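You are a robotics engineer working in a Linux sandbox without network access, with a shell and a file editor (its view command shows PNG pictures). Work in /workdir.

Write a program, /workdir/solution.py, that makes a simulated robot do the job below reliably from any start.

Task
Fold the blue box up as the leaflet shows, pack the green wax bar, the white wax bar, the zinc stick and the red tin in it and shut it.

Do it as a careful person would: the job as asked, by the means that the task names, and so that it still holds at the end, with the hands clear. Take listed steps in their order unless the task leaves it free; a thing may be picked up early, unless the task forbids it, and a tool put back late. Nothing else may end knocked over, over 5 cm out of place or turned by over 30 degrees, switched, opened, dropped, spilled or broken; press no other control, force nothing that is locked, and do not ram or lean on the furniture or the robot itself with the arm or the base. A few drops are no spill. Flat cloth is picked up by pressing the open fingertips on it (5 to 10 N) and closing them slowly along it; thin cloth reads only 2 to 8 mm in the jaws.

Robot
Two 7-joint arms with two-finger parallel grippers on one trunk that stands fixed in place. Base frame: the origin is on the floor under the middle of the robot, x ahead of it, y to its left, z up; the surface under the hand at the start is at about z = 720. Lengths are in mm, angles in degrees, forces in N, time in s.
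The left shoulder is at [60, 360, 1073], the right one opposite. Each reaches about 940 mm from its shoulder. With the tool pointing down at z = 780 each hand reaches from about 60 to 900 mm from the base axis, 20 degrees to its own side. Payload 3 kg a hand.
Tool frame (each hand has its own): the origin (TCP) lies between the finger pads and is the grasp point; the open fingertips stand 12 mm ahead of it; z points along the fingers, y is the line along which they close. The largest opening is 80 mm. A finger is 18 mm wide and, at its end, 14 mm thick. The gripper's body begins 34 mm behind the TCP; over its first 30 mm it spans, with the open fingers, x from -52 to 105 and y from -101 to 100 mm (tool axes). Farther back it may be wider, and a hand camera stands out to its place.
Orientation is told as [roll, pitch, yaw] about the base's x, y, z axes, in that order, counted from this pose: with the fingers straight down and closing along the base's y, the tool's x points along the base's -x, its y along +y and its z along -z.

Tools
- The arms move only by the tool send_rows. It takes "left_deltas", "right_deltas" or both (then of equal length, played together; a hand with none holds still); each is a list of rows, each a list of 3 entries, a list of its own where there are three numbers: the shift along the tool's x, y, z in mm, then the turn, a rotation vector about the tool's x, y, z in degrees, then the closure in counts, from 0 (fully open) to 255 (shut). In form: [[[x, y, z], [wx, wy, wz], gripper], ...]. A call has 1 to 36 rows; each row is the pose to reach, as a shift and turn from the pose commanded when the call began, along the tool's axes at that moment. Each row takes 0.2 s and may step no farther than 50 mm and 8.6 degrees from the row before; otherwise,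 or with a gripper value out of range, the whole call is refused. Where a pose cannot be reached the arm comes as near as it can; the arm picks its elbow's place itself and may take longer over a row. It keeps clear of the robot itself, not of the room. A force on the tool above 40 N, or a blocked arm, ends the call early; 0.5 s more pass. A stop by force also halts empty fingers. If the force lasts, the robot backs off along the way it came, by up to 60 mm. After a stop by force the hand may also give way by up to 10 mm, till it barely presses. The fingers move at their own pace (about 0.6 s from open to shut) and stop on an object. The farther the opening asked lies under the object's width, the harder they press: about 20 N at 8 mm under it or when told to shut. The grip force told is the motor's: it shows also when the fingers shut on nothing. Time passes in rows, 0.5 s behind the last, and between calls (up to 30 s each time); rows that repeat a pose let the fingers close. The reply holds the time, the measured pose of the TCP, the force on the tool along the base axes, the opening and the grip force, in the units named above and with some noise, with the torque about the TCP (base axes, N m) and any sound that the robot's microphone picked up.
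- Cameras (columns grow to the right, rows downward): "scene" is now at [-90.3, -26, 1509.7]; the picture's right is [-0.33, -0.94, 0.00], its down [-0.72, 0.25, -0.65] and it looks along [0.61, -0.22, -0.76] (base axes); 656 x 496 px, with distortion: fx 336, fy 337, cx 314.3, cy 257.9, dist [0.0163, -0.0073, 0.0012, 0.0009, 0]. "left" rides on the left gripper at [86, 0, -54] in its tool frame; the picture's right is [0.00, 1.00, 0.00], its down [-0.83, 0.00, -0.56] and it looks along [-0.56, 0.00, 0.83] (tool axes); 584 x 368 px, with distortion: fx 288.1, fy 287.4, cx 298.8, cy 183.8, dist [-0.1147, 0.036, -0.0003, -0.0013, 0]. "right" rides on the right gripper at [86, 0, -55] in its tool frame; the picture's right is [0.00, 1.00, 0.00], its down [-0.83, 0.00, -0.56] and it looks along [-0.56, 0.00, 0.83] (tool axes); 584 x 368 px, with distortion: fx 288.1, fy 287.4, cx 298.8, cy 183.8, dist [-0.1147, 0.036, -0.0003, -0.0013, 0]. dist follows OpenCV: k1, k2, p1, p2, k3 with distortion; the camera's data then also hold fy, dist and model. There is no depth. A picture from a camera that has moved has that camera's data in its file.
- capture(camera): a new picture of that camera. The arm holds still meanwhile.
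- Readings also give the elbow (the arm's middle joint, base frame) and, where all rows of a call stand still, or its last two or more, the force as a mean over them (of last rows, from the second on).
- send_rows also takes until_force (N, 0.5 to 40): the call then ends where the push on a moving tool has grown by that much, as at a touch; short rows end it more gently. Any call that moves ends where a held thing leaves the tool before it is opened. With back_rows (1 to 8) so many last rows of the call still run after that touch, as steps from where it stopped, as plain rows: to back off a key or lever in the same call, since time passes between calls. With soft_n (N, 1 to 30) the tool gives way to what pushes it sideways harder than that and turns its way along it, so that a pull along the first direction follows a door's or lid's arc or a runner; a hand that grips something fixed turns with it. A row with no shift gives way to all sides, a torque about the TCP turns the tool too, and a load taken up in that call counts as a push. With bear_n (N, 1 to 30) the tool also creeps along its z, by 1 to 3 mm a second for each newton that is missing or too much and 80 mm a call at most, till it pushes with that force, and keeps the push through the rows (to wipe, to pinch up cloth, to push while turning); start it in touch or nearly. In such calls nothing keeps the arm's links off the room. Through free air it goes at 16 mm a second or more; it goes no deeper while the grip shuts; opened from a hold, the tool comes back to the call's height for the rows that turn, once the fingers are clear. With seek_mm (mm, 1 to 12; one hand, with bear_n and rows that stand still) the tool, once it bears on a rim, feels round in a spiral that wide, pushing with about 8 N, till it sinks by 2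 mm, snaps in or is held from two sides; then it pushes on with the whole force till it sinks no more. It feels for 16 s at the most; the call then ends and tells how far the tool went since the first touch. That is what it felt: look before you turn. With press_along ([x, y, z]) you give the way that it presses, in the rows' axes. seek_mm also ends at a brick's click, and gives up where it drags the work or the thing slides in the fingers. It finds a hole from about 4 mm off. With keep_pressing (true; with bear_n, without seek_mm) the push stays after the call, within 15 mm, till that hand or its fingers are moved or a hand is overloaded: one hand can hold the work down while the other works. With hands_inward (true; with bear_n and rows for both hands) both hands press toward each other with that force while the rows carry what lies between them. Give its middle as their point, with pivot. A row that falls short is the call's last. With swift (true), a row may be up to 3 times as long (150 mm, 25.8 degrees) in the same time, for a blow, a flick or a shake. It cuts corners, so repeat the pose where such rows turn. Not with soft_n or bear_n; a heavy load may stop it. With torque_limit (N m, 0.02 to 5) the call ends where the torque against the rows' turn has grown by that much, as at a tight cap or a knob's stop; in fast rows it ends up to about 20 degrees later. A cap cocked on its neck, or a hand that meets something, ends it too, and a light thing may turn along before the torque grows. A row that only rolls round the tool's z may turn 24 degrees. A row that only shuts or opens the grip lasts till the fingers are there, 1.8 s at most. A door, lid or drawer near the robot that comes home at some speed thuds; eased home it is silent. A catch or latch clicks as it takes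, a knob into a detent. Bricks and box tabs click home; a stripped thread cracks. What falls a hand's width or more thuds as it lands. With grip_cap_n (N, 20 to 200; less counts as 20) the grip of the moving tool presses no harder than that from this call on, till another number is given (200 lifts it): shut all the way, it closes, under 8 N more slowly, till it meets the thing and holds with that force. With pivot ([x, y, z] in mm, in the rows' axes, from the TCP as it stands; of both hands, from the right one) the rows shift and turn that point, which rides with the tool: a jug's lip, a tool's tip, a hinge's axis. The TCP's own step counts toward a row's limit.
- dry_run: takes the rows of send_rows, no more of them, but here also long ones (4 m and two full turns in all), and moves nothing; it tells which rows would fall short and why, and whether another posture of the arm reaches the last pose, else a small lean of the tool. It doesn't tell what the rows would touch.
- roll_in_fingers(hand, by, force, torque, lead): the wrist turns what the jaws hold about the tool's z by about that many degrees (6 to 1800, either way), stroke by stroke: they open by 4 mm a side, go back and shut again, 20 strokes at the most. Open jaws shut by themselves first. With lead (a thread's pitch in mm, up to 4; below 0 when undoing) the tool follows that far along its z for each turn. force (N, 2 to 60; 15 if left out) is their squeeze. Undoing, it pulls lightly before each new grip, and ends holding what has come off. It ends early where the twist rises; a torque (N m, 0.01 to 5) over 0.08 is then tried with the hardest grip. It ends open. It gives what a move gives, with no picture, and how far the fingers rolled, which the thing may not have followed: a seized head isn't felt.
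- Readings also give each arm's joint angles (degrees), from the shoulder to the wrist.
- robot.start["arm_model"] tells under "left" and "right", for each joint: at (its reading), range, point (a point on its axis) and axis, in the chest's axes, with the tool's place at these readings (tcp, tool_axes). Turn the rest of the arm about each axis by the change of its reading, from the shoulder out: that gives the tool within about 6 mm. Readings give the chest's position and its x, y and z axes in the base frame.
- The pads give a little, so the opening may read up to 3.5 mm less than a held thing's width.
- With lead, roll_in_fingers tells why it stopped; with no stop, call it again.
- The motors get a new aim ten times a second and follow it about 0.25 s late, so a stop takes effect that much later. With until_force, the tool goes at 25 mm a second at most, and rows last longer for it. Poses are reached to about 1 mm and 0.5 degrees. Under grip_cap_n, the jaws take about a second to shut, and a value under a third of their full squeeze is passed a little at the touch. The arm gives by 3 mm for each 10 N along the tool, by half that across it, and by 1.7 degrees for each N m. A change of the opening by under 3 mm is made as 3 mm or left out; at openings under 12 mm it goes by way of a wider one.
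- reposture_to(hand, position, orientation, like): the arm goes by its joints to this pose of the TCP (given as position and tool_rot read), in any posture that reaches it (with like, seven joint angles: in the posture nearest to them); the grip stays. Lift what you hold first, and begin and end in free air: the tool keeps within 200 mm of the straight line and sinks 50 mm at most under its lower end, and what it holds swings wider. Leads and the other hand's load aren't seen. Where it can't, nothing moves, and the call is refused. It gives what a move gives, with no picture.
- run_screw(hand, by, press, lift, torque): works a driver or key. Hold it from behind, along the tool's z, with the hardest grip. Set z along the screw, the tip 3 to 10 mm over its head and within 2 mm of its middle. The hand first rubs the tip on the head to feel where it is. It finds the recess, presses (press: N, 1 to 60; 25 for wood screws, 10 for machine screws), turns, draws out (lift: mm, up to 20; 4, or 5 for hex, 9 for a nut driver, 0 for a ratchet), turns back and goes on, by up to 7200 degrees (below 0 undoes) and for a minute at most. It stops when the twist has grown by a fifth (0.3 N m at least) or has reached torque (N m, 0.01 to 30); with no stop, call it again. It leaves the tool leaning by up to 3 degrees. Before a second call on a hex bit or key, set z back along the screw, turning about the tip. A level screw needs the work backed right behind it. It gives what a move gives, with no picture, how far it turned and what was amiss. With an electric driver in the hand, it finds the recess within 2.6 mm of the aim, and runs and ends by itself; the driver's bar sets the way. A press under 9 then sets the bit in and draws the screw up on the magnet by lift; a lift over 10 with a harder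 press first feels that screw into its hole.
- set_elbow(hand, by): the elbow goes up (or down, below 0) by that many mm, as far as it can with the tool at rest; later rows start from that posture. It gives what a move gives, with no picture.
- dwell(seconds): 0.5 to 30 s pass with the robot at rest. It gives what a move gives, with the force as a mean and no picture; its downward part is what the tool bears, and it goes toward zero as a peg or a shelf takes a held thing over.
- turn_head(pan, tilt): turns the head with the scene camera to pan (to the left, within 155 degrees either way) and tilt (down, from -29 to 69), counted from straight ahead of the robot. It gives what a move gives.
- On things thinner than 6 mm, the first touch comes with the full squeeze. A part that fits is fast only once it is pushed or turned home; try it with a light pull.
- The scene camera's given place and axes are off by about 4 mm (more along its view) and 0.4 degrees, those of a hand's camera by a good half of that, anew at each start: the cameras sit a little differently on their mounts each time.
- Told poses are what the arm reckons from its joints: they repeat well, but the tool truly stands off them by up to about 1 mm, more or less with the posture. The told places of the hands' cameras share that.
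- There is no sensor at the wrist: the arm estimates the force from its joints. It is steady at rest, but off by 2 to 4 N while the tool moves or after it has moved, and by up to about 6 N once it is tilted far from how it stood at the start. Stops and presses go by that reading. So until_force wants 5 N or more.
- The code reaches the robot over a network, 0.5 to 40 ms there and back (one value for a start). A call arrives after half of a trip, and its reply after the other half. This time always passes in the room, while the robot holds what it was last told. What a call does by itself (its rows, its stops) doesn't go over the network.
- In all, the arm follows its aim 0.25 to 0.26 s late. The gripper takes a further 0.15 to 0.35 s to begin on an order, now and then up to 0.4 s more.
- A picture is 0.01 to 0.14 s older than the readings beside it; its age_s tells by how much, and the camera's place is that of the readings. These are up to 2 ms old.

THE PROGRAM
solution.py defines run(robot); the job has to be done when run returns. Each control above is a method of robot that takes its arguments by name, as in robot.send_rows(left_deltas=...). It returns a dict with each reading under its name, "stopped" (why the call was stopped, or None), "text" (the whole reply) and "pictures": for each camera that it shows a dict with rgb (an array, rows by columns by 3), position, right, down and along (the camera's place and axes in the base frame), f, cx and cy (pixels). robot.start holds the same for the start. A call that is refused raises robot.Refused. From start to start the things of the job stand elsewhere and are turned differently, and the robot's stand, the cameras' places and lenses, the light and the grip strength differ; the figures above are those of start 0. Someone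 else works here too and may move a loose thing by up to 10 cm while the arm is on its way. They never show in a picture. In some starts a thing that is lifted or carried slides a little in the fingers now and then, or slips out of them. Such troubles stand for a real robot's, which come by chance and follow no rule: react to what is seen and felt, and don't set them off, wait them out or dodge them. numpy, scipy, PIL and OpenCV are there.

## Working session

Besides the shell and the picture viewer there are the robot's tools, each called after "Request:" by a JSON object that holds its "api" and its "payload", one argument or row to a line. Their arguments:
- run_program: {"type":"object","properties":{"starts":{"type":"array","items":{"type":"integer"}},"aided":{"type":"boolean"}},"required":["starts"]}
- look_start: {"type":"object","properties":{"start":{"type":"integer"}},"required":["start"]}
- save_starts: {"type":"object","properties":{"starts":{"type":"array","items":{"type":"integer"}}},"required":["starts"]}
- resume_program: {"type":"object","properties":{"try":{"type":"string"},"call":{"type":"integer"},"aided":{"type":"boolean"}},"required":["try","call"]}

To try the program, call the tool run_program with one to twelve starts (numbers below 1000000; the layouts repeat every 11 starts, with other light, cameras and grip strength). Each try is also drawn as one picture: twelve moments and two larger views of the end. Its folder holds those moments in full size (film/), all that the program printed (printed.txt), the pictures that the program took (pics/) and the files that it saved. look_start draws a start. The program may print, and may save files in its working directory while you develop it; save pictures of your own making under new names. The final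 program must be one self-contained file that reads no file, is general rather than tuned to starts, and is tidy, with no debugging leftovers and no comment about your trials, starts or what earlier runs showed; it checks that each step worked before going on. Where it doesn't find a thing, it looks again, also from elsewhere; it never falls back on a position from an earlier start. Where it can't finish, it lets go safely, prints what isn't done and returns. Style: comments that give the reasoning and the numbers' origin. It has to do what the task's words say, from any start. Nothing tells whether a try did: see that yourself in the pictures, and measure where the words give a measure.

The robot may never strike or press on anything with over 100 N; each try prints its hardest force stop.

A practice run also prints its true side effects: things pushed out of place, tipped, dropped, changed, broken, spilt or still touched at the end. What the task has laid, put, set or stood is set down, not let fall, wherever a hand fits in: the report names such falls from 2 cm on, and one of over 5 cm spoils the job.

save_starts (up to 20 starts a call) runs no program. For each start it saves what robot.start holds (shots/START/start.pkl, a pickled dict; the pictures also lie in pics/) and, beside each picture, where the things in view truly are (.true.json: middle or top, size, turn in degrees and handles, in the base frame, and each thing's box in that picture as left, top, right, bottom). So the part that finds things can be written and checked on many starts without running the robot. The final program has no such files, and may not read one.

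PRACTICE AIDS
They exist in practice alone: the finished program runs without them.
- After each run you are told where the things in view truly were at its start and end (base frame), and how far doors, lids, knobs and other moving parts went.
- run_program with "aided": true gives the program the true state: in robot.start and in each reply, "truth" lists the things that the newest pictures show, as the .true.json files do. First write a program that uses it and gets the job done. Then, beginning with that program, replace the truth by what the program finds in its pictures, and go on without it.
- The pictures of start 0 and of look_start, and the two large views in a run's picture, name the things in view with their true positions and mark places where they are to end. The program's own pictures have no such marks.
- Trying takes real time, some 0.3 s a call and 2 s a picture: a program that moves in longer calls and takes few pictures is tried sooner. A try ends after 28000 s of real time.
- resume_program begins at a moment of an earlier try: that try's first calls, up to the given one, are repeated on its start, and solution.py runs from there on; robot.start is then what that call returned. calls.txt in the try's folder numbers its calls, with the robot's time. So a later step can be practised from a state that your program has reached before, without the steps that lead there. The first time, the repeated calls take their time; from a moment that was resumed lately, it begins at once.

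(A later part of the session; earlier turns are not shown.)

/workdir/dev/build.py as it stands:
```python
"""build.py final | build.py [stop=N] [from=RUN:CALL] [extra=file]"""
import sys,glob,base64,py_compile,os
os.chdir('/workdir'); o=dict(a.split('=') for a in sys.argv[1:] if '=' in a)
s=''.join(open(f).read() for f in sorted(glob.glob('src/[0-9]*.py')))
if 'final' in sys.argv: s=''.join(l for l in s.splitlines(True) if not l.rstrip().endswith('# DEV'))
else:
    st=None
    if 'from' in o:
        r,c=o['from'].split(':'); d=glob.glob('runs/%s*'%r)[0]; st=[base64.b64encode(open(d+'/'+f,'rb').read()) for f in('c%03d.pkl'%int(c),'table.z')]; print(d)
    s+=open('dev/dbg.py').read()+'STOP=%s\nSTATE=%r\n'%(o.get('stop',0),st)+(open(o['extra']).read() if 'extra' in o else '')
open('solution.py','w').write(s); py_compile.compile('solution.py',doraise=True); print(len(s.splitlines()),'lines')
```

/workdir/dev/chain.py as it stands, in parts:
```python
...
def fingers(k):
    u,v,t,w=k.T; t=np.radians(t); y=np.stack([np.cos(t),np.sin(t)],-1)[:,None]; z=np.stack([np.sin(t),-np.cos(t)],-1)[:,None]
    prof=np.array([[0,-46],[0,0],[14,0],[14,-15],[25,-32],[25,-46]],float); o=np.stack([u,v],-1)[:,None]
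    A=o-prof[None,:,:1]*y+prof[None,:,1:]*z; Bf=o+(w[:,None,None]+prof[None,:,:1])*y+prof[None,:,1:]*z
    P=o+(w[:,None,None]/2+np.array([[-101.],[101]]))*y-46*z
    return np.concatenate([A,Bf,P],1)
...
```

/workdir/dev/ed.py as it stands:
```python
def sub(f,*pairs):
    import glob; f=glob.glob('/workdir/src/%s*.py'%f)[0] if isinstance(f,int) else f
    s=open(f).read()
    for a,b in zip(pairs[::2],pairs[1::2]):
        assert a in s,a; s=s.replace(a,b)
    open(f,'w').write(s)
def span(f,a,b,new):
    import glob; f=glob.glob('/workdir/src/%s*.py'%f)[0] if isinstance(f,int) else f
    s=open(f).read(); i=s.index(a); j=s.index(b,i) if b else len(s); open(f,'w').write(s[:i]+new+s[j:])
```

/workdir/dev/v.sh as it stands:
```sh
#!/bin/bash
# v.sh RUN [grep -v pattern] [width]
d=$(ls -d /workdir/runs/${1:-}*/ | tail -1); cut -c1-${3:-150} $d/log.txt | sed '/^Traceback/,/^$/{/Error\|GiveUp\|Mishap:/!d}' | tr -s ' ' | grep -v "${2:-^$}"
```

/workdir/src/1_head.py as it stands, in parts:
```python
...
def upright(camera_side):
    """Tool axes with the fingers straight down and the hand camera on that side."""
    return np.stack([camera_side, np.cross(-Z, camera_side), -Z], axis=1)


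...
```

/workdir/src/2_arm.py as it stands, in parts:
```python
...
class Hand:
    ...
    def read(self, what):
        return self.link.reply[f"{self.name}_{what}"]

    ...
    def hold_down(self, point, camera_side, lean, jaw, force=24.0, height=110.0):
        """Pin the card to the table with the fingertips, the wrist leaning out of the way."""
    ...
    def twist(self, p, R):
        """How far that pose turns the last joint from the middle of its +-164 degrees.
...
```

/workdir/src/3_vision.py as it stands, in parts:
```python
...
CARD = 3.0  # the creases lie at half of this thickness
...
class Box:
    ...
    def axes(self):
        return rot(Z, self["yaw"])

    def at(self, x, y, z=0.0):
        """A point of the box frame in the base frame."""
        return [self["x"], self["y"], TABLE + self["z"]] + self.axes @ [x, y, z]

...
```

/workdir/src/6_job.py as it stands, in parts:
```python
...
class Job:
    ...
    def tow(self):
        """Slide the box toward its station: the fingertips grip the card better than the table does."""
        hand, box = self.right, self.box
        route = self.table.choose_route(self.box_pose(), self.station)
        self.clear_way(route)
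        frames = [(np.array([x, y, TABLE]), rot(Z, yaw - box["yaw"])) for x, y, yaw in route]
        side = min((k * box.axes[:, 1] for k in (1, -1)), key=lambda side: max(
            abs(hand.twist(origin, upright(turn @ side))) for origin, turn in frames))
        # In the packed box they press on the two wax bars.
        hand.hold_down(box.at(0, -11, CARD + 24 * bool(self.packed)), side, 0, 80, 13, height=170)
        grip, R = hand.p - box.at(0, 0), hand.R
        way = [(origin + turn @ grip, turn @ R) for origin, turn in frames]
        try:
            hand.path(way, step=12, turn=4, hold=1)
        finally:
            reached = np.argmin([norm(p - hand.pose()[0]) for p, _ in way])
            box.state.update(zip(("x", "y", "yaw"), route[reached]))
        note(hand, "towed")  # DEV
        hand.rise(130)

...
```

Request:
{"api": "run_program", "payload": {
  "starts": [7],
  "aided": true
}}

```text
start 7: the program ran to its end; ended at 273 s after 146 calls; force stops 0; side effects: none; picture: runs/076_start7/film.png
truly, at the start (base frame, mm): blue box middle [628.0, -283.0, 721.0], turned -91.0 degrees; green wax bar middle [508.0, -56.0, 732.0], turned -62.0 degrees; blue box inside top [629.0, -283.0, 723.0], turned -91.0 degrees; white wax bar middle [599.0, 6.0, 732.0], turned 4.0 degrees; zinc stick middle [561.0, -484.0, 733.0], turned 80.0 degrees; red tin middle [762.0, -463.0, 731.0], turned 30.0 degrees; blue box left side middle [630.0, -172.0, 721.0], turned to 0.0 degrees (shut 90.0, open 0.0); blue box left front ear middle [540.0, -171.0, 721.0], turned to 0.0 degrees (shut 90.0, open 0.0); blue box left back ear middle [718.0, -174.0, 721.0], turned to 0.0 degrees (shut 90.0, open 0.0); blue box right front ear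 middle [536.0, -393.0, 721.0], turned to 0.0 degrees (shut 90.0, open 0.0); blue box inner wall middle [494.0, -281.0, 721.0], turned to 0.0 degrees (shut 90.0, open 0.0); blue box left lid wing middle [804.0, -185.0, 721.0], turned to 0.0 degrees (shut 90.0, open 0.0); blue box wall top middle [516.0, -281.0, 721.0], turned to -0.0 degrees (shut 90.0, open 0.0); blue box front wall middle [539.0, -282.0, 721.0], turned to -0.0 degrees (shut 90.0, open 0.0); blue box right side middle [626.0, -394.0, 721.0], turned to 0.0 degrees (shut 90.0, open 0.0); blue box back wall middle [716.0, -285.0, 721.0], turned to -0.0 degrees (shut 90.0, open 0.0)
truly, at the end (base frame, mm): blue box middle [555.0, -190.0, 722.0], turned -148.0 degrees; green wax bar middle [554.0, 111.0, 732.0], turned -52.0 degrees; blue box inside top [556.0, -192.0, 723.0], turned -148.0 degrees; white wax bar middle [636.0, 30.0, 732.0], turned 4.0 degrees; zinc stick middle [421.0, 102.0, 733.0], turned 177.0 degrees; red tin middle [439.0, -15.0, 731.0], turned 80.0 degrees; blue box back wall middle [601.0, -266.0, 722.0], turned to -0.0 degrees (shut 90.0, open 0.0); blue box left back ear middle [695.0, -207.0, 722.0], turned to 0.0 degrees (shut 90.0, open 0.0); blue box left side middle [649.0, -132.0, 722.0], turned to 0.0 degrees (shut 90.0, open 0.0); blue box lid middle [645.0, -337.0, 721.0], turned to 0.0 degrees (shut 90.0, open 0.0); blue box front wall middle [508.0, -115.0, 722.0], turned to 0.0 degrees (shut 90.0, open 0.0); blue box left lid wing middle [733.0, -285.0, 722.0], turned to 0.0 degrees (shut 90.0, open 0.0); blue box right back ear middle [507.0, -323.0, 722.0], turned to 0.0 degrees (shut 90.0, open 0.0); blue box right side middle [460.0, -249.0, 722.0], turned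 to 0.0 degrees (shut 90.0, open 0.0); blue box left front ear middle [602.0, -55.0, 722.0], turned to 0.0 degrees (shut 90.0, open 0.0); blue box wall top middle [496.0, -95.0, 722.0], turned to 0.0 degrees (shut 90.0, open 0.0)
truly, parts that move: blue box left side turns from 90 (shut) to 0 (open) degrees: 0 at the start, 0 to 0 on the way, 0 at the end; blue box left front ear turns from 90 (shut) to 0 (open) degrees: 0 at the start, 0 to 0 on the way, 0 at the end; blue box left back ear turns from 90 (shut) to 0 (open) degrees: 0 at the start, 0 to 0 on the way, 0 at the end; blue box right front ear turns from 90 (shut) to 0 (open) degrees: 0 at the start, 0 to 0 on the way, 0 at the end; blue box inner wall turns from 90 (shut) to 0 (open) degrees: 0 at the start, 0 to 0 on the way, 0 at the end; blue box left lid wing turns from 90 (shut) to 0 (open) degrees: 0 at the start, 0 to 0 on the way, 0 at the end; blue box wall top turns from 90 (shut) to 0 (open) degrees: -0 at the start, -0 to -0 on the way, 0 at the end; blue box front wall turns from 90 (shut) to 0 (open) degrees: -0 at the start, -0 to -0 on the way, 0 at the end
Stopped: could not get the box to where both arms reach it. Not done: raise the sides; fold the front ears in; roll the front wall over; fold the back ears in; fold the wings, the flap and the back wall; pack the four things; shut the lid.
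```

```bash
cd /workdir && dev/v.sh 076 'xxx' 200 | tail -50; cat dev/dbg.py
```

```text
##### raise the sides call 8 t18
green 10 0.67 (-226 -122)
== the green wax bar out of the way t21
grip 46.8 20.5
set green wax bar short 0.1 46.8
green 24 0.66 (-395 -78)
white 26 0.59 (-290 -33)
== the white wax bar out of the way t45
grip 46.8 20.2
set white wax bar short -0.2 46.8
white 40 0.58 (-315 3)
zinc 42 0.65 (201 -65)
== the zinc stick out of the way t75
grip 26.0 20.4
set zinc stick short 0.0 26.0
zinc 57 0.65 (-381 -213)
red t 59 0.32 (177 136)
== the red tin out of the way t111
grip 46.2 20.7
 ! 67 row 9 (right): the force changed
set red tin short -0.1 46.2
red t 73 0.34 (-266 -193)
look 76 a0.90 BEl-4 BEr-5 | [628 -283 -91]
== the sides upright t144
== the box to where both arms reach it t144
 towed 84 r -1 -20 15 F 0 5 16 w80 [566 -215 -123]
look 88 a0.11 ERR[-12.5 -4.5 -43.8] | 
look 90 a0.92 | 
== the box to where both arms reach it t174
 towed 96 r -0 -20 15 F 2 3 12 w80 [559 -202 -132]
look 100 a0.14 ERR[ -4.7 -2.9 -24.1] | 
look 102 a0.92 | 
== the box to where both arms reach it t195
 towed 107 r -1 -20 15 F -3 3 10 w80 [557 -197 -138]
look 111 a0.13 ERR[ -4.6 -2.4 -22.1] | 
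look 113 a0.92 | 
== the box to where both arms reach it t215
 towed 118 r -1 -20 15 F 2 -0 14 w80 [556 -194 -142]
look 122 a0.11 ERR[ -1.2 -3.6 -19.9] | 
look 124 a0.92 | 
== the box to where both arms reach it t234
 towed 129 r -1 -20 15 F 1 3 12 w80 [555 -191 -146]
look 133 a0.11 ERR[ -0.5 -3.4 -13.9] | 
look 135 a0.92 | 
== the box to where both arms reach it t253
 towed 140 r -2 -21 14 F -0 0 10 w80 [555 -190 -148]
look 144 a0.19 ERR[-0.5 -2.4 -7.3] | 
look 146 a0.92 | 
 raise GiveUp(f"could not get {aim}")
<run_path>.GiveUp: could not get the box to where both arms reach it

# ---- DEV ONLY
import pickle, time, traceback, zlib, base64
_log=open('log.txt','w',buffering=1)
np.set_printoptions(precision=1,suppress=True,linewidth=200)
_calls=open('calls.pkl','wb')
def log(*a): print(*a,file=_log)
def truth(rep): return {t['name'].replace('blue box ',''):t for t in rep.get('truth') or []}
class _D: n=0; T={}; job=None; steps=None; shot={}
_N=['left side','right side','left front ear','right front ear','front wall','wall top','inner wall','left back ear','right back ear','back wall','lid','left lid wing','right lid wing','lid flap']
_A=[' S','/',' FE','/',' F','/','/',' BE','/',' B','/',' W','/',' fl']
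def _ang(g): return re.sub(r' [A-Za-z]+[-0?/]+(?= |$)','',''.join(a+('%.0f'%g(n) if g(n) is not None else '?') for a,n in zip(_A,_N)))
def _tr(T=None):
    if T is None:
        T=_D.T; b=T.get('blue box'); s=''
        if b:
            p=np.array([*b['centre'][:2],b['yaw'],b.get('tilt',0)])
            if abs(p-_D.shot.get('p',0)).max()>1.5: _D.shot['p']=p; s='[%d %d %d]'%tuple(p[:3])+(' tilt%d'%p[3] if p[3]>1 else '')
        for n,a in zip(_N,_S):
            if n in T and abs(T[n]['now']-_D.shot.get(n,0))>2: _D.shot[n]=T[n]['now']; s+=' %s%.0f'%(a,T[n]['now'])
        return s
    b=T.get('blue box'); return (b and '[%d %d %d]'%(*b['centre'][:2],b['yaw'])+(' tilt%d'%b['tilt'] if b.get('tilt',0)>1 else '') or '')+_ang(lambda n:T[n]['now'] if n in T else None)
_S='Sl Sr FEl FEr F T I BEl BEr B L Wl Wr fl'.split()
class Spy:
    def __init__(s,r): s.r=r; s.start=r.start; s.Refused=r.Refused
    def __getattr__(s,k):
        def f(**kw):
            _D.n+=1; rep=getattr(s.r,k)(**kw); _D.T=truth(rep); pickle.dump((_D.n,k,kw,{a:b for a,b in rep.items() if a!='pictures'}),_calls); _calls.flush()
            x=' | '.join(l for l in rep['text'].split('\n') if l and not l.startswith(('time','left_','right_','chest','head','left joints','right joints','stops so far')))
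            x=re.sub(r'stopped in |; the commanded pose[^|]*| hand| on the tool| by as much as was asked| .the readings are from after the stop.','',x)
            if x and k!='capture': log('   !',_D.n,x[:150])
            return rep
        return f
def keep(rep,cam,tag,job):
    pic=dict(rep['pictures'][cam]); pic['rgb']=cv2.imencode('.png',np.asarray(pic['rgb'],np.uint8))[1]
    pickle.dump(dict(pic=pic,truth=truth(rep),state=dict(job.box.state),bias=job.right.R@job.bias),open('d%03d_%s.pkl'%(_D.n,tag),'wb'))
    if job.station is not None: checkpoint(job,None)
def report(job,pic):
    b=job.box; T=_D.T; t=T.get('blue box'); s=''
    for n,a in zip(_N,_S):
        if abs(b[n]-_D.shot.get('e'+n,0))>3: _D.shot['e'+n]=b[n]; s+=' %s%.0f'%(a,b[n])
    e=t and np.array([b['x']-t['centre'][0],b['y']-t['centre'][1],wrap(b['yaw']-t['yaw'])])
    log('look',_D.n,'a%.2f'%b.agreement(pic)+(' [%.0f %.0f %.0f]'%(b['x'],b['y'],wrap(b['yaw'])) if not t else ' ERR%s'%e if abs(e).max()>2 else '')+s,'|',_tr())
def report_thing(t):
    r=_D.T.get(t.name); b=_D.job.box; e=r and np.array([*(t.place[:2]-r['centre'][:2]),wrap(t.yaw-r['yaw'])*(not t.round)])
    log(t.name[:5],_D.n,'%.2f'%t.score,'(%.0f %.0f)'%tuple(((t.place-b.at(0,0))@b.axes)[:2]),*(('ERR',e) if r and abs(e).max()>2.2 else ()))
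def where(m): return ' < '.join(f.name for f in traceback.extract_tb(m.__traceback__)[::-1] if f.name not in('until','path','move','act','<lambda>'))
def note(h,tag):
    b=_D.job.box; log('   ',tag,_D.n,h.name[0],'%.0f %.0f %.0f F %.0f %.0f %.0f w%.0f'%(*((h.pose()[0]-b.at(0,0))@b.axes),*(h.force()@b.axes),h.read('gripper_width')),_tr())
def checkpoint(job,steps):
    if steps is not None:
        _D.steps=len(steps); log('#####',steps[0][0],'call',_D.n,'t%.0f'%job.link.reply['time'])
        if len(steps)<=STOP: raise GiveUp('dev stop')
    if job.station is None: return
    if not hasattr(_D,'tab'): _D.tab=1; open('table.z','wb').write(zlib.compress(pickle.dumps([np.int16(np.clip(m,-400,400)) for m in(job.table.edge,job.table.room)])))
    pickle.dump(dict(n=_D.n,steps=_D.steps,box=job.box.state,things=[(t.place,t.yaw) for t in job.things],packed=[job.things.index(t) for t in job.packed],bias=job.bias,station=job.station,
        hands=[(h.p,h.R,h.jaw) for h in(job.left,job.right)],reply={k:v for k,v in job.link.reply.items() if k not in('pictures','truth')}),open('c%03d.pkl'%_D.n,'wb'))
def spy(robot):
    r=Spy(robot)
    if STATE: r.start=pickle.loads(base64.b64decode(STATE[0]))['reply']
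    return r
def resume(job,steps):
    _D.job=job
    if not STATE: return steps
    s=pickle.loads(base64.b64decode(STATE[0])); _D.n=s['n']; job.box.state=s['box']; job.bias=s['bias']; job.station=s['station']; job.packed=[job.things[i] for i in s['packed']]
    job.table=Table.__new__(Table); job.table.edge,job.table.room=[m.astype(float) for m in pickle.loads(zlib.decompress(base64.b64decode(STATE[1])))]
    for t,v in zip(job.things,s['things']): t.place,t.yaw=v
    for h,v in zip((job.left,job.right),s['hands']): h.p,h.R,h.jaw=v
    return steps[-s['steps']:]
```

```bash
cd /workdir && python3 - <<'EOF'
exec(open('dev/ed.py').read())
sub(6, """        side = min((k * box.axes[:, 1] for k in (1, -1)), key=lambda side: max(
            abs(hand.twist(origin, upright(turn @ side))) for origin, turn in frames))
        # In the packed box they press on the two wax bars.
        hand.hold_down(box.at(0, -11, CARD + 24 * bool(self.packed)), side, 0, 80, 13, height=170)
""", """        # Pressed near an edge, the floor bears on two corners only and turns with the fingers.
        if box["front wall"] < 45:
            spot, side = box.at(74, 8, CARD), box.axes[:, 0]
        elif self.packed:  # on the wax bars
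            spot, side = box.at(0, 10, CARD + 24), box.axes[:, 1]
        else:
            spot, side = box.at(0, 48, CARD), box.axes[:, 1]
        side = min(side, -side, key=lambda side: max(
            abs(hand.twist(origin + turn @ (spot - box.at(0, 0)), upright(turn @ side)))
            for origin, turn in frames))
        hand.hold_down(spot, side, 0, 80, 13, height=170)
""")
EOF
python3 dev/build.py
```

```text
1605 lines
```

Request:
{"api": "run_program", "payload": {
  "starts": [7],
  "aided": true
}}

```text
start 7: the program ran to its end; ended at 1664 s after 893 calls; force stops 2, the hardest at 58 N; side effects: none; picture: runs/077_start7/film.png
truly, at the start (base frame, mm): blue box middle [628.0, -283.0, 721.0], turned -91.0 degrees; green wax bar middle [508.0, -56.0, 732.0], turned -62.0 degrees; blue box inside top [629.0, -283.0, 723.0], turned -91.0 degrees; white wax bar middle [599.0, 6.0, 732.0], turned 4.0 degrees; zinc stick middle [561.0, -484.0, 733.0], turned 80.0 degrees; red tin middle [762.0, -463.0, 731.0], turned 30.0 degrees; blue box left side middle [630.0, -172.0, 721.0], turned to 0.0 degrees (shut 90.0, open 0.0); blue box left front ear middle [540.0, -171.0, 721.0], turned to 0.0 degrees (shut 90.0, open 0.0); blue box left back ear middle [718.0, -174.0, 721.0], turned to 0.0 degrees (shut 90.0, open 0.0); blue box right front ear middle [536.0, -393.0, 721.0], turned to 0.0 degrees (shut 90.0, open 0.0); blue box inner wall middle [494.0, -281.0, 721.0], turned to 0.0 degrees (shut 90.0, open 0.0); blue box left lid wing middle [804.0, -185.0, 721.0], turned to 0.0 degrees (shut 90.0, open 0.0); blue box wall top middle [516.0, -281.0, 721.0], turned to -0.0 degrees (shut 90.0, open 0.0); blue box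 front wall middle [539.0, -282.0, 721.0], turned to -0.0 degrees (shut 90.0, open 0.0); blue box right side middle [626.0, -394.0, 721.0], turned to 0.0 degrees (shut 90.0, open 0.0); blue box back wall middle [716.0, -285.0, 721.0], turned to -0.0 degrees (shut 90.0, open 0.0)
truly, at the end (base frame, mm): blue box middle [521.0, -155.0, 721.0], turned -164.0 degrees; green wax bar middle [576.0, -129.0, 735.0], turned -75.0 degrees; blue box inside top [522.0, -156.0, 723.0], turned -164.0 degrees; white wax bar middle [467.0, -157.0, 735.0], turned -75.0 degrees; zinc stick middle [534.0, -198.0, 736.0], turned -164.0 degrees; red tin middle [521.0, -139.0, 734.0], turned 62.0 degrees; blue box lid flap middle [571.0, -333.0, 844.0], turned to 61.9 degrees (shut 90.0, open 0.0); blue box left lid wing middle [641.0, -266.0, 793.0], turned to 95.0 degrees (shut 90.0, open 0.0); blue box lid middle [561.0, -298.0, 782.0], turned to 31.1 degrees (shut 90.0, open 0.0); blue box left back ear middle [606.0, -198.0, 741.0], turned to 92.3 degrees (shut 90.0, open 0.0); blue box right lid wing middle [475.0, -312.0, 793.0], turned to 89.8 degrees (shut 90.0, open 0.0); blue box back wall middle [545.0, -239.0, 727.0], turned to 17.7 degrees (shut 90.0, open 0.0); blue box left side middle [610.0, -130.0, 741.0], turned to 89.3 degrees (shut 90.0, open 0.0); blue box right back ear middle [472.0, -237.0, 741.0], turned to 89.7 degrees (shut 90.0, open 0.0); blue box wall top middle [503.0, -91.0, 760.0], turned to 91.3 degrees (shut 90.0, open 0.0); blue box left front ear middle [568.0, -73.0, 741.0], turned to 89.5 degrees (shut 90.0, open 0.0)
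truly, parts that move: blue box left side turns from 90 (shut) to 0 (open) degrees: 0 at the start, 0 to 150.5 on the way, 89.3 at the end; blue box left front ear turns from 90 (shut) to 0 (open) degrees: 0 at the start, -36.6 to 149.7 on the way, 89.5 at the end; blue box left back ear turns from 90 (shut) to 0 (open) degrees: 0 at the start, -37.2 to 156.5 on the way, 92.3 at the end; blue box right front ear turns from 90 (shut) to 0 (open) degrees: 0 at the start, -30.1 to 151.9 on the way, 89.5 at the end; blue box inner wall turns from 90 (shut) to 0 (open) degrees: 0 at the start, -0.1 to 110.7 on the way, 87.6 at the end; blue box left lid wing turns from 90 (shut) to 0 (open) degrees: 0 at the start, 0 to 159.9 on the way, 95 at the end; blue box wall top turns from 90 (shut) to 0 (open) degrees: -0 at the start, -0.1 to 97 on the way, 91.3 at the end; blue box front wall turns from 90 (shut) to 0 (open) degrees: -0 at the start, -0 to 91.2 on the way, 89.2 at the end
Getting the green wax bar out of the way: the jaws did not get the green wax bar
Getting the front wall rolled over and locked: the left hand found no hold on the box
Getting the back ears folded in: the left hand found no hold on the box
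Getting the lid shut: stopped in row 11 (right hand): the force on the tool passed its limit at 45 N (the readings are from after the stop); the commanded pose is now the measured one
Getting the lid shut: stopped in row 8 (right hand): the force on the tool passed its limit at 58 N (the readings are from after the stop); the commanded pose is now the measured one
Stopped: the box does not look as it should. Not done: shut the lid.
```

```bash
cd /workdir; dev/v.sh 077 'xxx' 130 | grep -v '^grip\|^set\|push[2-9][0-9] ' | head -230
```

```text
##### find the box and the things call 0 t0
station [ 550. -200. 194.] bias [-0.3 2.2 0.2] head error [-4.7 0.6 0. ]
##### raise the sides call 8 t18
green 10 0.67 (-227 -122)
== the green wax bar out of the way t21
MISHAP the jaws did not get the green wax bar | carry
green 21 0.72 (-183 -190)
green 23 0.66 (-183 -191)
== the green wax bar out of the way t37
green 37 0.66 (-394 -78)
white 39 0.59 (-289 -33)
== the white wax bar out of the way t61
white 53 0.58 (-314 3)
zinc 55 0.64 (201 -65)
== the zinc stick out of the way t92
zinc 70 0.65 (-381 -213)
red t 72 0.32 (177 136)
== the red tin out of the way t128
red t 86 0.34 (-266 -194)
look 89 a0.90 BEr-6 | [628 -283 -91]
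== the sides upright t161
== the box to where both arms reach it t161
 towed 95 r 63 9 15 F -1 4 11 w80 [559 -210 -129]
look 99 a0.11 ERR[ -7.1 -2.1 -32.8] | 
look 101 a0.92 | 
== the box to where both arms reach it t186
 towed 106 r 64 9 15 F -2 5 11 w80 [547 -192 -141]
look 110 a0.12 ERR[ 5.4 -5.3 -19.4] | 
look 112 a0.92 | 
== the box to where both arms reach it t204
 towed 118 r 65 7 15 F 1 2 12 w80 [544 -189 -149]
look 122 a0.90 | 
== the box to where both arms reach it t221
 towed 127 r 65 8 15 F -2 1 12 w80 [546 -193 -158]
look 131 a0.91 | 
== the box to where both arms reach it t237
 towed 136 r 64 9 15 F -0 4 13 w80 [548 -195 -161]
look 140 a0.91 | 
 bite 148 r -91 35 13 F -1 -1 28 w74 [546 -196 -162]
 lifted 1 152 r -82 35 27 F -3 0 26 w68 Sl42
look 159 a0.88 Sl15 | [541 -197 -162] Sl21
 bite 167 r 91 35 12 F 2 -0 26 w74 [544 -196 -162]
 lifted 1 171 r 83 35 26 F 1 -0 27 w67 Sr42
look 178 a0.85 Sr21 | [551 -194 -162] Sr20
 push100 190 r -103 35 43 F -4 1 2 w0 Sl94
 push126 191 r -90 35 40 F -6 -1 -1 w0 Sl120
 ! 192 the right forearm leant on something, up to 16 N
 push152 192 r -82 36 35 F -6 1 7 w0 Sl137 FEl-2
 ! 193 the right forearm leant on something, up to 12 N
 over 0.3 195 r -76 36 28 F -4 3 14 w0 Sl150 FEl-37 BEl-37
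 push100 203 r 103 35 41 F 4 2 1 w0 Sr91
 push126 204 r 90 35 38 F 4 0 -2 w0 Sr119
 push152 205 r 81 35 32 F 7 4 7 w0 Sr139 FEr-5 BEr-4
 over -0.5 207 r 78 35 28 F 7 2 10 w0 Sr149 FEr-30 BEr-31
look 217 a0.98 Sl90 Sr89 FEl-17 FEr-14 BEl-18 BEr-15 | Sr88 BEl-17 BEr-14
##### fold the front ears in call 217 t416
look 219 a0.99 | 
== the front ears folded in t420
 ear 231 l -69 -51 38 F 0 -1 0 w0 Sl79 FEl150
 ear 244 l 70 -50 38 F -3 -1 -0 w0 Sr76 FEr152
look 256 a0.98 FEl87 FEr89 | Sl89 Sr88 FEl87 FEr88
##### roll the front wall over call 256 t496
look 258 a0.99 | 
== the front wall rolled over and locked t498
 bite 267 l -0 -111 14 F 1 -6 28 w74 [555 -198 -161]
 lifted 1 271 l -0 -103 28 F -1 -3 28 w67 T10 I32
look 278 a0.97 I19 | [552 -196 -161]
== the front wall rolled over and locked t545
 roll 288 l -0 -166 15 F -0 -4 1 w0 T-0 I12
 roll 289 l -0 -158 35 F -1 -5 1 w0 F9 T8 I25
 roll 290 l -0 -133 58 F -1 -6 2 w0 F28 T15 I37
 roll 291 l -0 -85 71 F -1 -0 5 w0 F66 I48
 roll 292 l -0 -99 61 F -0 -1 5 w36 F70 T11 I46
 roll 293 l -0 -78 58 F -1 -1 6 w36 FEl89 F88
 roll 294 l -0 -70 55 F -1 -6 5 w35 FEl101 FEr101 F91 T21 I48
 roll 295 l -0 -65 53 F -0 -4 5 w35 T34
 roll 299 l -1 -59 49 F -1 -1 4 w35 [554 -199 -161] FEl90 FEr90 T51
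 roll 300 l -1 -56 44 F 0 1 5 w32 T67
 roll 301 l -0 -52 38 F 0 -0 4 w32 T79
 roll 302 l -0 -53 30 F 2 -0 2 w33 F88 T90
 roll 303 l -1 -53 24 F 0 -1 4 w31 F90 T96
 roll 304 l -0 -57 24 F 1 2 2 w22 Sr90 I58
 roll 305 l -0 -61 24 F 0 1 1 w19 T85 I78
 ! 306 row 3 (left): the held thing left the tool
 roll 307 l 0 -63 22 F 0 1 0 w11 T71 I106
 roll 308 l 0 -64 17 F -0 -0 1 w11 
 roll 309 l 0 -64 17 F 0 0 -1 w9 Sr88 I110
 roll 310 l 0 -64 17 F 1 -0 -2 w60 [552 -193 -161] FEr88 F52 T53 I62
look 316 a0.99 F54 T52 I55 | [552 -196 -161]
== the front wall rolled over and locked t608
 roll 326 l -1 -58 56 F -0 -4 0 w51 FEr90 F91
 roll 327 l -0 -59 50 F -1 -3 1 w35 
 roll 328 l -0 -56 46 F -0 -6 -0 w36 
 roll 329 l -0 -55 42 F -0 -5 2 w33 T56
 roll 330 l -0 -55 36 F -0 -5 3 w31 T62 I70
 roll 331 l -1 -55 31 F 1 -8 6 w32 T64 I73
 roll 332 l -0 -55 25 F -1 -7 3 w32 I76
 ! 333 row 3 (left): the held thing left the tool
 roll 334 l -1 -59 23 F 0 -0 1 w24 [554 -197 -161] F87 T72 I85
 roll 335 l -1 -61 22 F 1 2 -0 w19 T75 I92
 roll 336 l -0 -64 22 F 1 4 -0 w12 T71 I104
 roll 337 l -1 -64 18 F 2 -2 5 w13 
 roll 338 l -1 -65 18 F 2 1 4 w9 F90 I110
 roll 339 l -1 -65 18 F 1 0 -1 w60 FEr88 F52 T53 I64
look 347 a0.99 | 
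== the front wall rolled over and locked t659
 roll 358 l -0 -58 56 F -0 -7 0 w50 FEr91 F91
 roll 359 l -0 -59 50 F -2 -3 -0 w35 [555 -199 -161]
 roll 360 l -0 -56 46 F -2 -3 -1 w35 
 roll 361 l 0 -55 41 F -2 -4 1 w33 T56
 roll 362 l 0 -55 35 F -0 -2 -0 w32 T62 I72
 roll 363 l -0 -55 29 F -3 -2 -1 w32 T65 I76
 roll 364 l 1 -55 22 F 0 -4 -0 w32 F88
 ! 365 row 4 (left): the held thing left the tool
 roll 366 l -0 -59 22 F -2 -2 -1 w25 T68 I88
 ! 367 row 3 (left): the held thing left the tool
 roll 368 l -0 -60 22 F -1 -2 -2 w18 T73 I93
 roll 369 l 0 -64 22 F -0 -0 -2 w12 T70 I108
 roll 370 l 0 -63 16 F -2 0 -2 w12 
 roll 371 l -1 -64 16 F -2 0 -2 w9 I110
 roll 372 l 0 -65 17 F -2 -1 -2 w60 [554 -197 -161] FEr88 F52 T53 I64
look 380 a0.99 | FEl88
== the front wall rolled over and locked t713
 roll 390 l -0 -58 56 F -1 -4 -1 w51 FEl90 FEr90 F91
 roll 391 l 0 -59 50 F -1 -1 -0 w36 [555 -199 -161]
 roll 392 l -0 -56 47 F -2 -3 0 w36 
 roll 393 l -0 -55 42 F -1 -3 0 w32 
 roll 394 l 0 -54 36 F 0 -0 2 w32 T61 I71
 roll 395 l 0 -55 28 F -1 -2 0 w32 T65 I76
 roll 396 l -0 -55 23 F -1 -3 0 w32 
 roll 397 l -0 -58 22 F -2 1 -2 w25 F88 T68 I88
 roll 398 l -0 -63 23 F -0 -8 3 w13 F91 I104
 roll 399 l 0 -64 23 F -2 1 -2 w12 T71
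 roll 400 l 0 -64 19 F -1 -2 3 w13 
 roll 401 l -0 -65 18 F -1 -3 2 w9 I111
 roll 402 l -0 -65 18 F -2 1 -1 w60 FEl88 FEr88 F52 T53 I65
look 410 a0.99 | 
== the front wall rolled over and locked t764
 roll 420 l -0 -58 56 F 0 -6 1 w51 FEl91 FEr91 F91
 roll 421 l -0 -58 50 F -1 -4 1 w36 [556 -201 -161]
 roll 422 l 0 -56 47 F -1 -4 0 w36 
 roll 423 l -0 -55 42 F -2 -4 2 w32 
 roll 424 l -0 -54 36 F -0 -1 2 w32 T61 I71
 roll 425 l -0 -55 29 F -3 -4 1 w29 I81
 roll 426 l 0 -55 22 F -1 -3 1 w32 F88
 roll 427 l 0 -59 22 F 2 -2 -1 w22 T67 I92
 ! 428 row 3 (left): the held thing left the tool
 roll 429 l -1 -60 22 F -1 0 0 w18 T73
 roll 430 l -1 -64 22 F -0 -1 -2 w12 [557 -203 -161] I106
 roll 431 l -0 -64 16 F 0 0 -2 w12 I104
 roll 432 l -0 -63 16 F 1 2 -2 w9 F90 T76
 roll 433 l 0 -64 16 F -1 0 -1 w60 
look 441 a1.00 F87 T85 I96 | 
== the front wall rolled over and locked t816
 ! 447 heard: click, click
MISHAP the left hand found no hold on the box | hold_down < hold_front_wall
look 456 a1.00 | [549 -182 -161] T85 I94
== the front wall rolled over and locked t841
 wall top 462 l -0 -65 57 F 1 -2 22 w80 T88 I91
look 467 a1.00 ERR[ 0.1 -2.4 -0.2] | 
##### fold the back ears in call 467 t861
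look 469 a1.00 ERR[ 0.4 -2.2 -0.2] | 
== the back ears folded in t862
MISHAP the left hand found no hold on the box | hold_down < hold_front_wall
look 483 a1.00 ERR[ 0.4 -2.2 -0.1] | [545 -173 -161] T90 I88
== the back ears folded in t887
== the box to where both arms reach it t887
white 486 0.60 (-151 -165)
== the white wax bar out of the way t894
white 500 0.58 (-180 -164)
red t 502 0.34 (50 -186)
== the red tin out of the way t924
red t 516 0.34 (-210 -30)
 towed 521 r -1 39 15 F 1 -6 10 w80 [550 -194 -165]
look 525 a0.99 ERR[ 0.5 -2.1 0. ] | 
 wall top 532 l 0 -65 57 F 1 -1 23 w80 
 ear 539 r -69 50 38 F 1 -2 0 w0 BEl156
 ear 549 r 69 50 38 F -2 -2 2 w0 BEr152
look 559 a0.95 BEl96 BEr93 | BEl93 BEr90
##### fold the wings, the flap and the back wall call 559 t1039
look 561 a0.97 | 
== the wings folded t1042
 bite 569 r -79 168 13 F -2 1 27 w73 
 lifted 1 573 r -72 168 24 F -1 -1 27 w68 Wl42
look 580 a0.97 Wl11 Wr-5 | [545 -195 -167] Wl21
 bite 587 r 80 168 13 F 8 -0 31 w71 [547 -194 -167]
 lifted 1 591 r 74 168 24 F 2 -1 26 w66 Wr39
look 598 a0.97 ERR[ 0.7 -2.1 -0.5] Wr9 | 
 push106 611 r -98 168 36 F -3 2 6 w0 Wl91
 push132 612 r -88 167 34 F -5 2 3 w0 Wl117
 push158 613 r -80 167 27 F 2 1 7 w0 Wl143
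 over -2.3 615 r -78 168 22 F 4 0 5 w0 Wl160
 push106 623 r 97 169 35 F 5 3 6 w0 [551 -189 -162] Wr66
 push132 624 r 86 168 33 F 4 -0 4 w0 Wr88
 push158 625 r 80 168 27 F 6 -1 10 w0 Wr107
 over -0.8 627 r 77 168 23 F 2 -1 10 w0 Wr125
look 637 a0.95 ERR[ 0.4 -2.5 -0.4] Wl97 Wr75 | Wl95
== the wings folded t1208
 push118 650 r 92 168 33 F 4 0 -1 w0 Wr116
 push138 651 r 86 168 30 F 5 2 -0 w0 Wr132
 push158 652 r 81 169 24 F 4 1 2 w0 Wr150
 over -0.8 654 r 80 168 23 F 4 1 4 w0 Wr155
look 664 a0.97 Wr95 | 
look 666 a0.95 | 
== the flap folded t1261
 bite 673 r -1 228 13 F 0 4 25 w71 [550 -187 -162] Wr93
 lifted 1 677 r -1 222 24 F -1 5 24 w66 fl40
look 684 a0.97 fl22 | [548 -185 -162]
 push104 699 r -0 249 33 F 1 6 5 w0 fl92
 over -1.4 701 r -0 244 33 F 0 6 4 w0 fl106
look 711 a0.94 fl62 | 
look 713 a0.97 ERR[-0.2 -2.4 -0. ] | 
== the back wall raised t1353
 wall top 719 l -0 -65 57 F -0 -1 22 w80 
 raised 726 r 87 67 142 F 4 2 4 w3 L5 Wr90 fl62
look 735 a0.93 B36 Wr90 | B37 L-0
##### pack the four things call 735 t1405
look 738 a0.95 | 
green 740 0.66 (-99 -278)
== the green wax bar packed t1412
look 754 a0.94 | 
green 756 0.64 (-43 -12)
look 758 a0.94 | 
white 760 0.57 (-179 -177)
== the white wax bar packed t1444
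look 774 a0.94 | 
white 776 0.62 (41 -11)
look 778 a0.95 | 
green 780 0.65 (-43 -13)
white 782 0.62 (41 -11)
```

```bash
cd /workdir && dev/v.sh 077 'xxx' 150 | grep -v '^grip\|^set' | tail -42; dev/v.sh 077 xxx 130 | grep 'push[2-9][0-9] '
```

```text
== the white wax bar packed t1444
look 774 a0.94 | 
white 776 0.62 (41 -11)
look 778 a0.95 | 
green 780 0.65 (-43 -13)
white 782 0.62 (41 -11)
== the wax bars pushed apart t1484
look 792 a0.95 | 
green 794 0.65 (-59 -12)
white 796 0.63 (53 -11)
look 798 a0.95 | 
zinc 800 0.65 (33 -311)
== the zinc stick packed t1509
look 813 a0.95 | 
zinc 815 0.65 (0 46)
look 817 a0.95 | 
red t 819 0.34 (-211 -43)
== the red tin packed t1542
look 833 a0.96 | 
red t 835 0.40 (-3 -12)
##### shut the lid call 835 t1569
look 838 a0.96 | 
== the lid shut t1574
 shut64 844 r -21 192 120 F 0 1 3 w80 fl59
 ! 845 row 11 (right): the force passed its limit at 45 N
MISHAP stopped in row 11 (right hand): the force on the tool passed its limit | shut_lid
look 854 a0.68 Sl93 B52 Wr93 | [538 -168 -161] B23 L30 fl62
look 856 a0.77 Wr97 | 
look 858 a0.76 ERR[ 3.6 -0.3 0.1] Sr86 | 
== the lid shut t1604
== the box to where both arms reach it t1604
 towed 864 r -1 0 38 F -2 -6 10 w80 [546 -196 -164]
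look 868 a0.78 ERR[4.1 0.2 0.1] Sl97 Wr93 | 
 shut77 874 r -22 162 132 F -3 3 2 w80 [544 -198 -164] L46
 ! 875 row 8 (right): the force passed its limit at 58 N
MISHAP stopped in row 8 (right hand): the force on the tool passed its limit | shut_lid
look 884 a0.23 ERR[ 9.9 -5.2 5.2] B49 fl66 | [521 -155 -164] B18 L31
look 886 a0.32 ERR[ 12.5 -29.9 -0.4] B56 L11 Wl90 Wr97 | 
look 888 a0.20 ERR[ 13. -22.6 2.3] Wl96 Wr92 | 
look 893 a0.27 ERR[ 49.7 -93.8 25.5] B88 L88 | 
 raise GiveUp("the box does not look as it should")
<run_path>.GiveUp: the box does not look as it should
 push41 188 r -136 34 32 F -5 1 0 w0 Sl38
 push74 189 r -119 35 44 F -6 -0 6 w0 Sl67
 push41 201 r 137 35 31 F 4 1 -2 w0 Sl89 Sr38 FEl-16
 push74 202 r 117 35 40 F 4 3 4 w0 [553 -193 -161] Sr68
 push41 609 r -127 168 26 F -4 3 1 w0 Wl32
 push74 610 r -114 169 38 F -9 3 8 w0 Wl58
 push41 621 r 127 169 25 F 7 3 -2 w0 Wr33
 push74 622 r 112 170 33 F 11 3 7 w0 [550 -192 -165] Wr50
 push78 648 r 106 168 32 F 1 0 -2 w0 Wr82
 push98 649 r 99 168 32 F 2 -0 -2 w0 Wr97
 push29 695 r -0 277 23 F -0 4 0 w0 fl21
 push49 696 r -0 272 30 F 1 8 0 w0 fl38
 push70 697 r -0 264 35 F 3 8 6 w0 fl58
 push90 698 r -0 253 33 F 1 5 5 w0 fl83
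```

View /workdir/runs/077_start7/film.png

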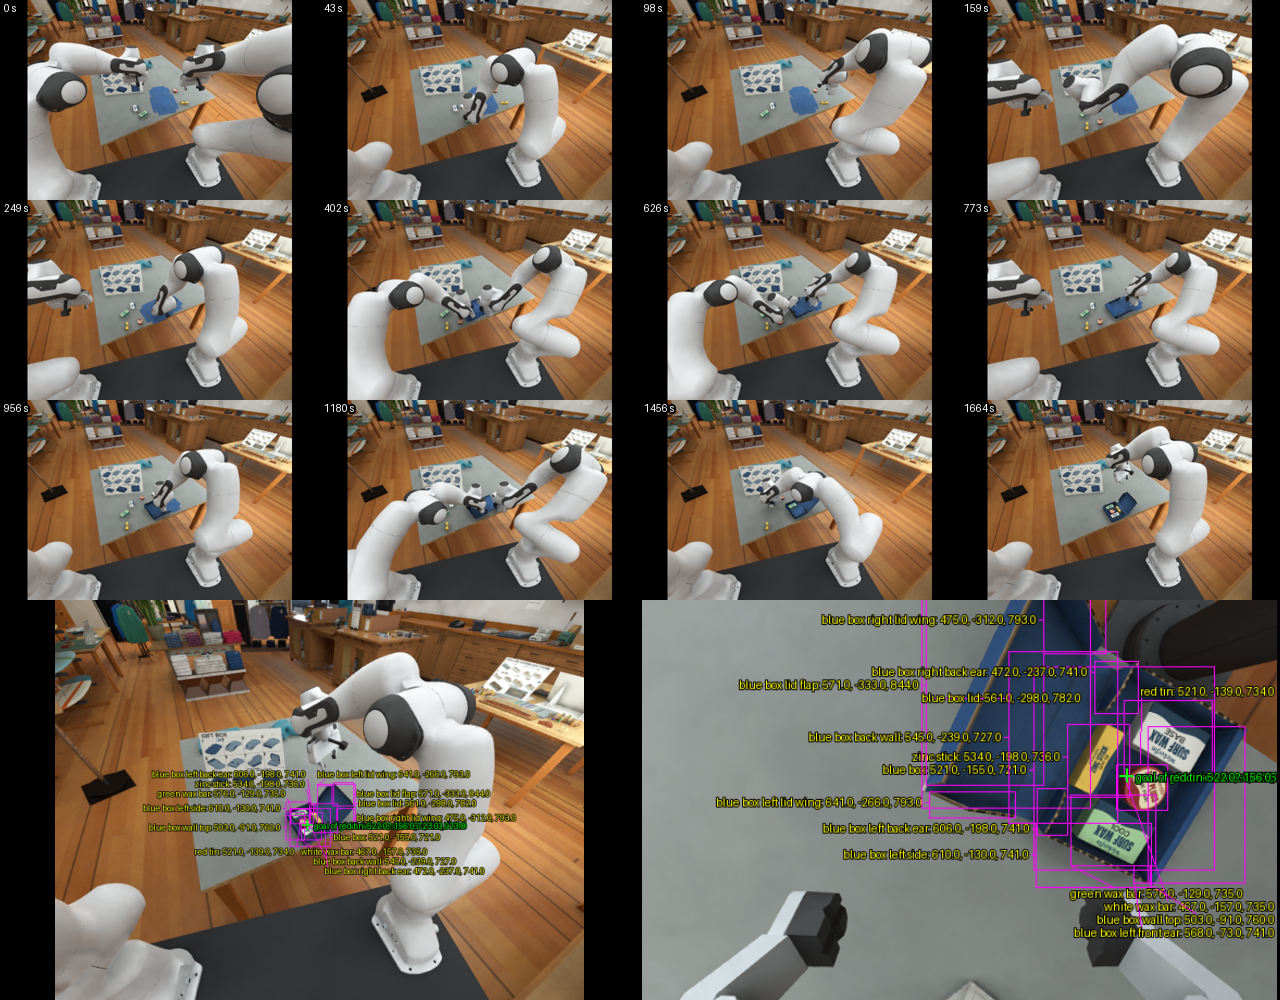

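```bash
cd /workdir && cat dev/calls.py; python3 dev/calls.py 841 843 844 845 846 | cut -c1-260 | head -70; grep -l leant runs/*/log.txt | tr '\n' ' '
```

```text
import pickle,glob,sys,numpy as np
def calls(run):
    f=open(glob.glob('/workdir/runs/%s*/calls.pkl'%run)[0],'rb'); o={}
    while 1:
        try: c=pickle.load(f); o[c[0]]=c[1:]
        except EOFError: return o
if __name__=='__main__':
    C=calls(sys.argv[1])
    for n in map(int,sys.argv[2:]):
        k,kw,*r=C[n]; h='left' if 'left_deltas' in kw else 'right'; print(n,k,{a:b for a,b in kw.items() if 'deltas' not in a},' '.join('(%.1f %.1f %.1f|%.1f|%.0f)'%(*a,b[0],80-g*80/255) for a,b,g in kw.get(h+'_deltas',[])))
        if r: r=r[0]; print('   t',r['time'],*(r[h+'_'+q] for q in('position','tool_rot','contact_force','gripper_width','gripper_force')),r['stopped'])
runs/077_start7/log.txt Traceback (most recent call last):
  File "/workdir/dev/calls.py", line 8, in <module>
    C=calls(sys.argv[1])
  File "/workdir/dev/calls.py", line 3, in calls
    f=open(glob.glob('/workdir/runs/%s*/calls.pkl'%run)[0],'rb'); o={}
           ~~~~~~~~~~~~~~~~~~~~~~~~~~~~~~~~~~~~~~~~~~~~^^^
IndexError: list index out of range
```

```bash
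cd /workdir && grep -n "def " dev/lid.py dev/roll.py; sed -n '/^def shut/,/^def [a-r]/p' dev/lid.py | head -90
```

```text
dev/lid.py:1:def fold(b,h,name,hinge,out,L,final,camdir,first=36,N=26,dwell=7,push=19,a0=0):
dev/lid.py:27:def raise_lid(b,h='right',sx=1):
dev/lid.py:29:    def at(B,L,up=0,g=None):
dev/lid.py:39:def put(b,name,to,cam,along=False,h='right',tips=11,room=6,tilt=0):
dev/lid.py:47:def shut(b,B0,h='right',f0=60):
dev/lid.py:49:    def left(y,z,lean):
dev/lid.py:52:    def at(th,back=0,d=None,t=None):
dev/lid.py:60:    def rep(tag):
dev/lid.py:63:    def go(A,**k): b.path(h,[at(a,**k) for a in A],step=15,hold=1,quiet=True); rep(A[-1])
dev/lid.py:64:    def tight(th):
dev/lid.py:75:def fold_until(b,name,where,L,final,cam,lo):
dev/roll.py:1:def cup(c,ex,ey,x,cam):
dev/roll.py:2:    def pose(u,v,t,w,g=None):
dev/roll.py:6:def roll(b,h,sx,held=False):
dev/roll.py:10:    def C(u,v,t,w=0): return (u+du-(w+14)*np.cos(np.radians(t)),v-(w+14)*np.sin(np.radians(t)),t,w)
dev/roll.py:11:    def A(r,a,t,w=0): return C(-r*np.cos(np.radians(a)),r*np.sin(np.radians(a)),t,w)
dev/roll.py:12:    def go(K,**kw): b.path(h,[P(*k) for k in K],step=6,astep=4,hold=1,quiet=True,**kw); log(np.round(K[-1]),np.round((b.last[h+'_contact_force']-F0)@np.stack([ex,ey,Z],1)),b.last[h+'_gripper_width'],b.extra(b.last)); b.angles()
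def shut(b,B0,h='right',f0=60):
    c,ex,ey=boxframe(b); M=np.stack([ex,ey,Z],1)
    def left(y,z,lean):
        R=rot(ex,lean)@frame(-Z,x=-ey); return c+y*ey+22*ex+z*Z-R@[-9,0,12],R,0
    b.fly('left',*left(-86,37,36),z=830); b.path('left',[left(-70,37,36)],step=5)
    def at(th,back=0,d=None,t=None):
        L=max(np.interp(th,[B0,B0+40],[0,7]),th-90); B=th-L; t=t or np.interp(th,[164,180],[30,16]); Q=rot(ex,th)
        R=rot(ex,-t)@frame(-Z,x=ex); fw=rot(ex,-t)@-ey
        C=c+69*ey+1.5*Z+39*rot(ex,B)@ey+Q@(128*ey-(1.5+back)*Z)-22*ex
        K=C-np.interp(th,[60,100,150],[14,18,46])*rot(ex,max(th,90-t))@ey-14*fw
        if th>180-t: K=C-(d or 60)*Q@ey
        return K-40*fw-12*R[:,2],R,0
    b.fly(h,*at(B0,18),z=900); F0=np.array(b.last[h+'_contact_force'])
    def rep(tag):
        log(tag,*[np.round((np.array(b.last[k+'_position'])+rpy2R(b.last[k+'_tool_rot'])@q-c)@M,1) for k,q in(('right',[0,-40,12]),('left',[-9,0,12]))],np.round((b.last[h+'_contact_force']-F0)@M),np.round(b.last['left_contact_force']@M),b.extra(b.last)); b.angles()
        if b.last['stopped']: raise Halt
    def go(A,**k): b.path(h,[at(a,**k) for a in A],step=15,hold=1,quiet=True); rep(A[-1])
    def tight(th):
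        t=np.radians(np.interp(th,[164,180],[30,16])); return at(th,d=128-(69-(71-80*np.cos(t)))/np.cos(np.radians(180-th)))
    go(np.linspace(B0,70,6)); go([80,90,100]); go([110,120,130]); go([140,150,157,163.5])
    b.path(h,[tight(163.5)],step=3,hold=1,quiet=True); rep('tight')
    b.path('left',[left(-88,40,36),left(-84,49,15),left(-76,49,15)],step=8,quiet=True); rep('ready'); b.cap('left')
    for k in ((-70,47.5),(-63,45),(-56,44.5)): b.path('left',[left(*k,15)],step=3,hold=1,quiet=True); rep('tuck')
    for A in ([165,167],[169,171]): b.path(h,[tight(a) for a in A],step=3,hold=1,quiet=True); rep(A[-1])
    b.path('left',[left(-80,46,15),left(-110,50,30)],step=8,quiet=True); rep('away')
    for A in ([174,177],[180,183]): b.path(h,[tight(a) for a in A],step=3,hold=1,quiet=True); rep(A[-1])
    b.last=b.r.dwell(seconds=8); b.angles()
    b.move(h,b.p[h]+15*Z+3*ey,step=3); b.angles(); b.move(h,b.p[h]+100*Z+60*ey,step=15); b.angles()
def fold_until(b,name,where,L,final,cam,lo):
```

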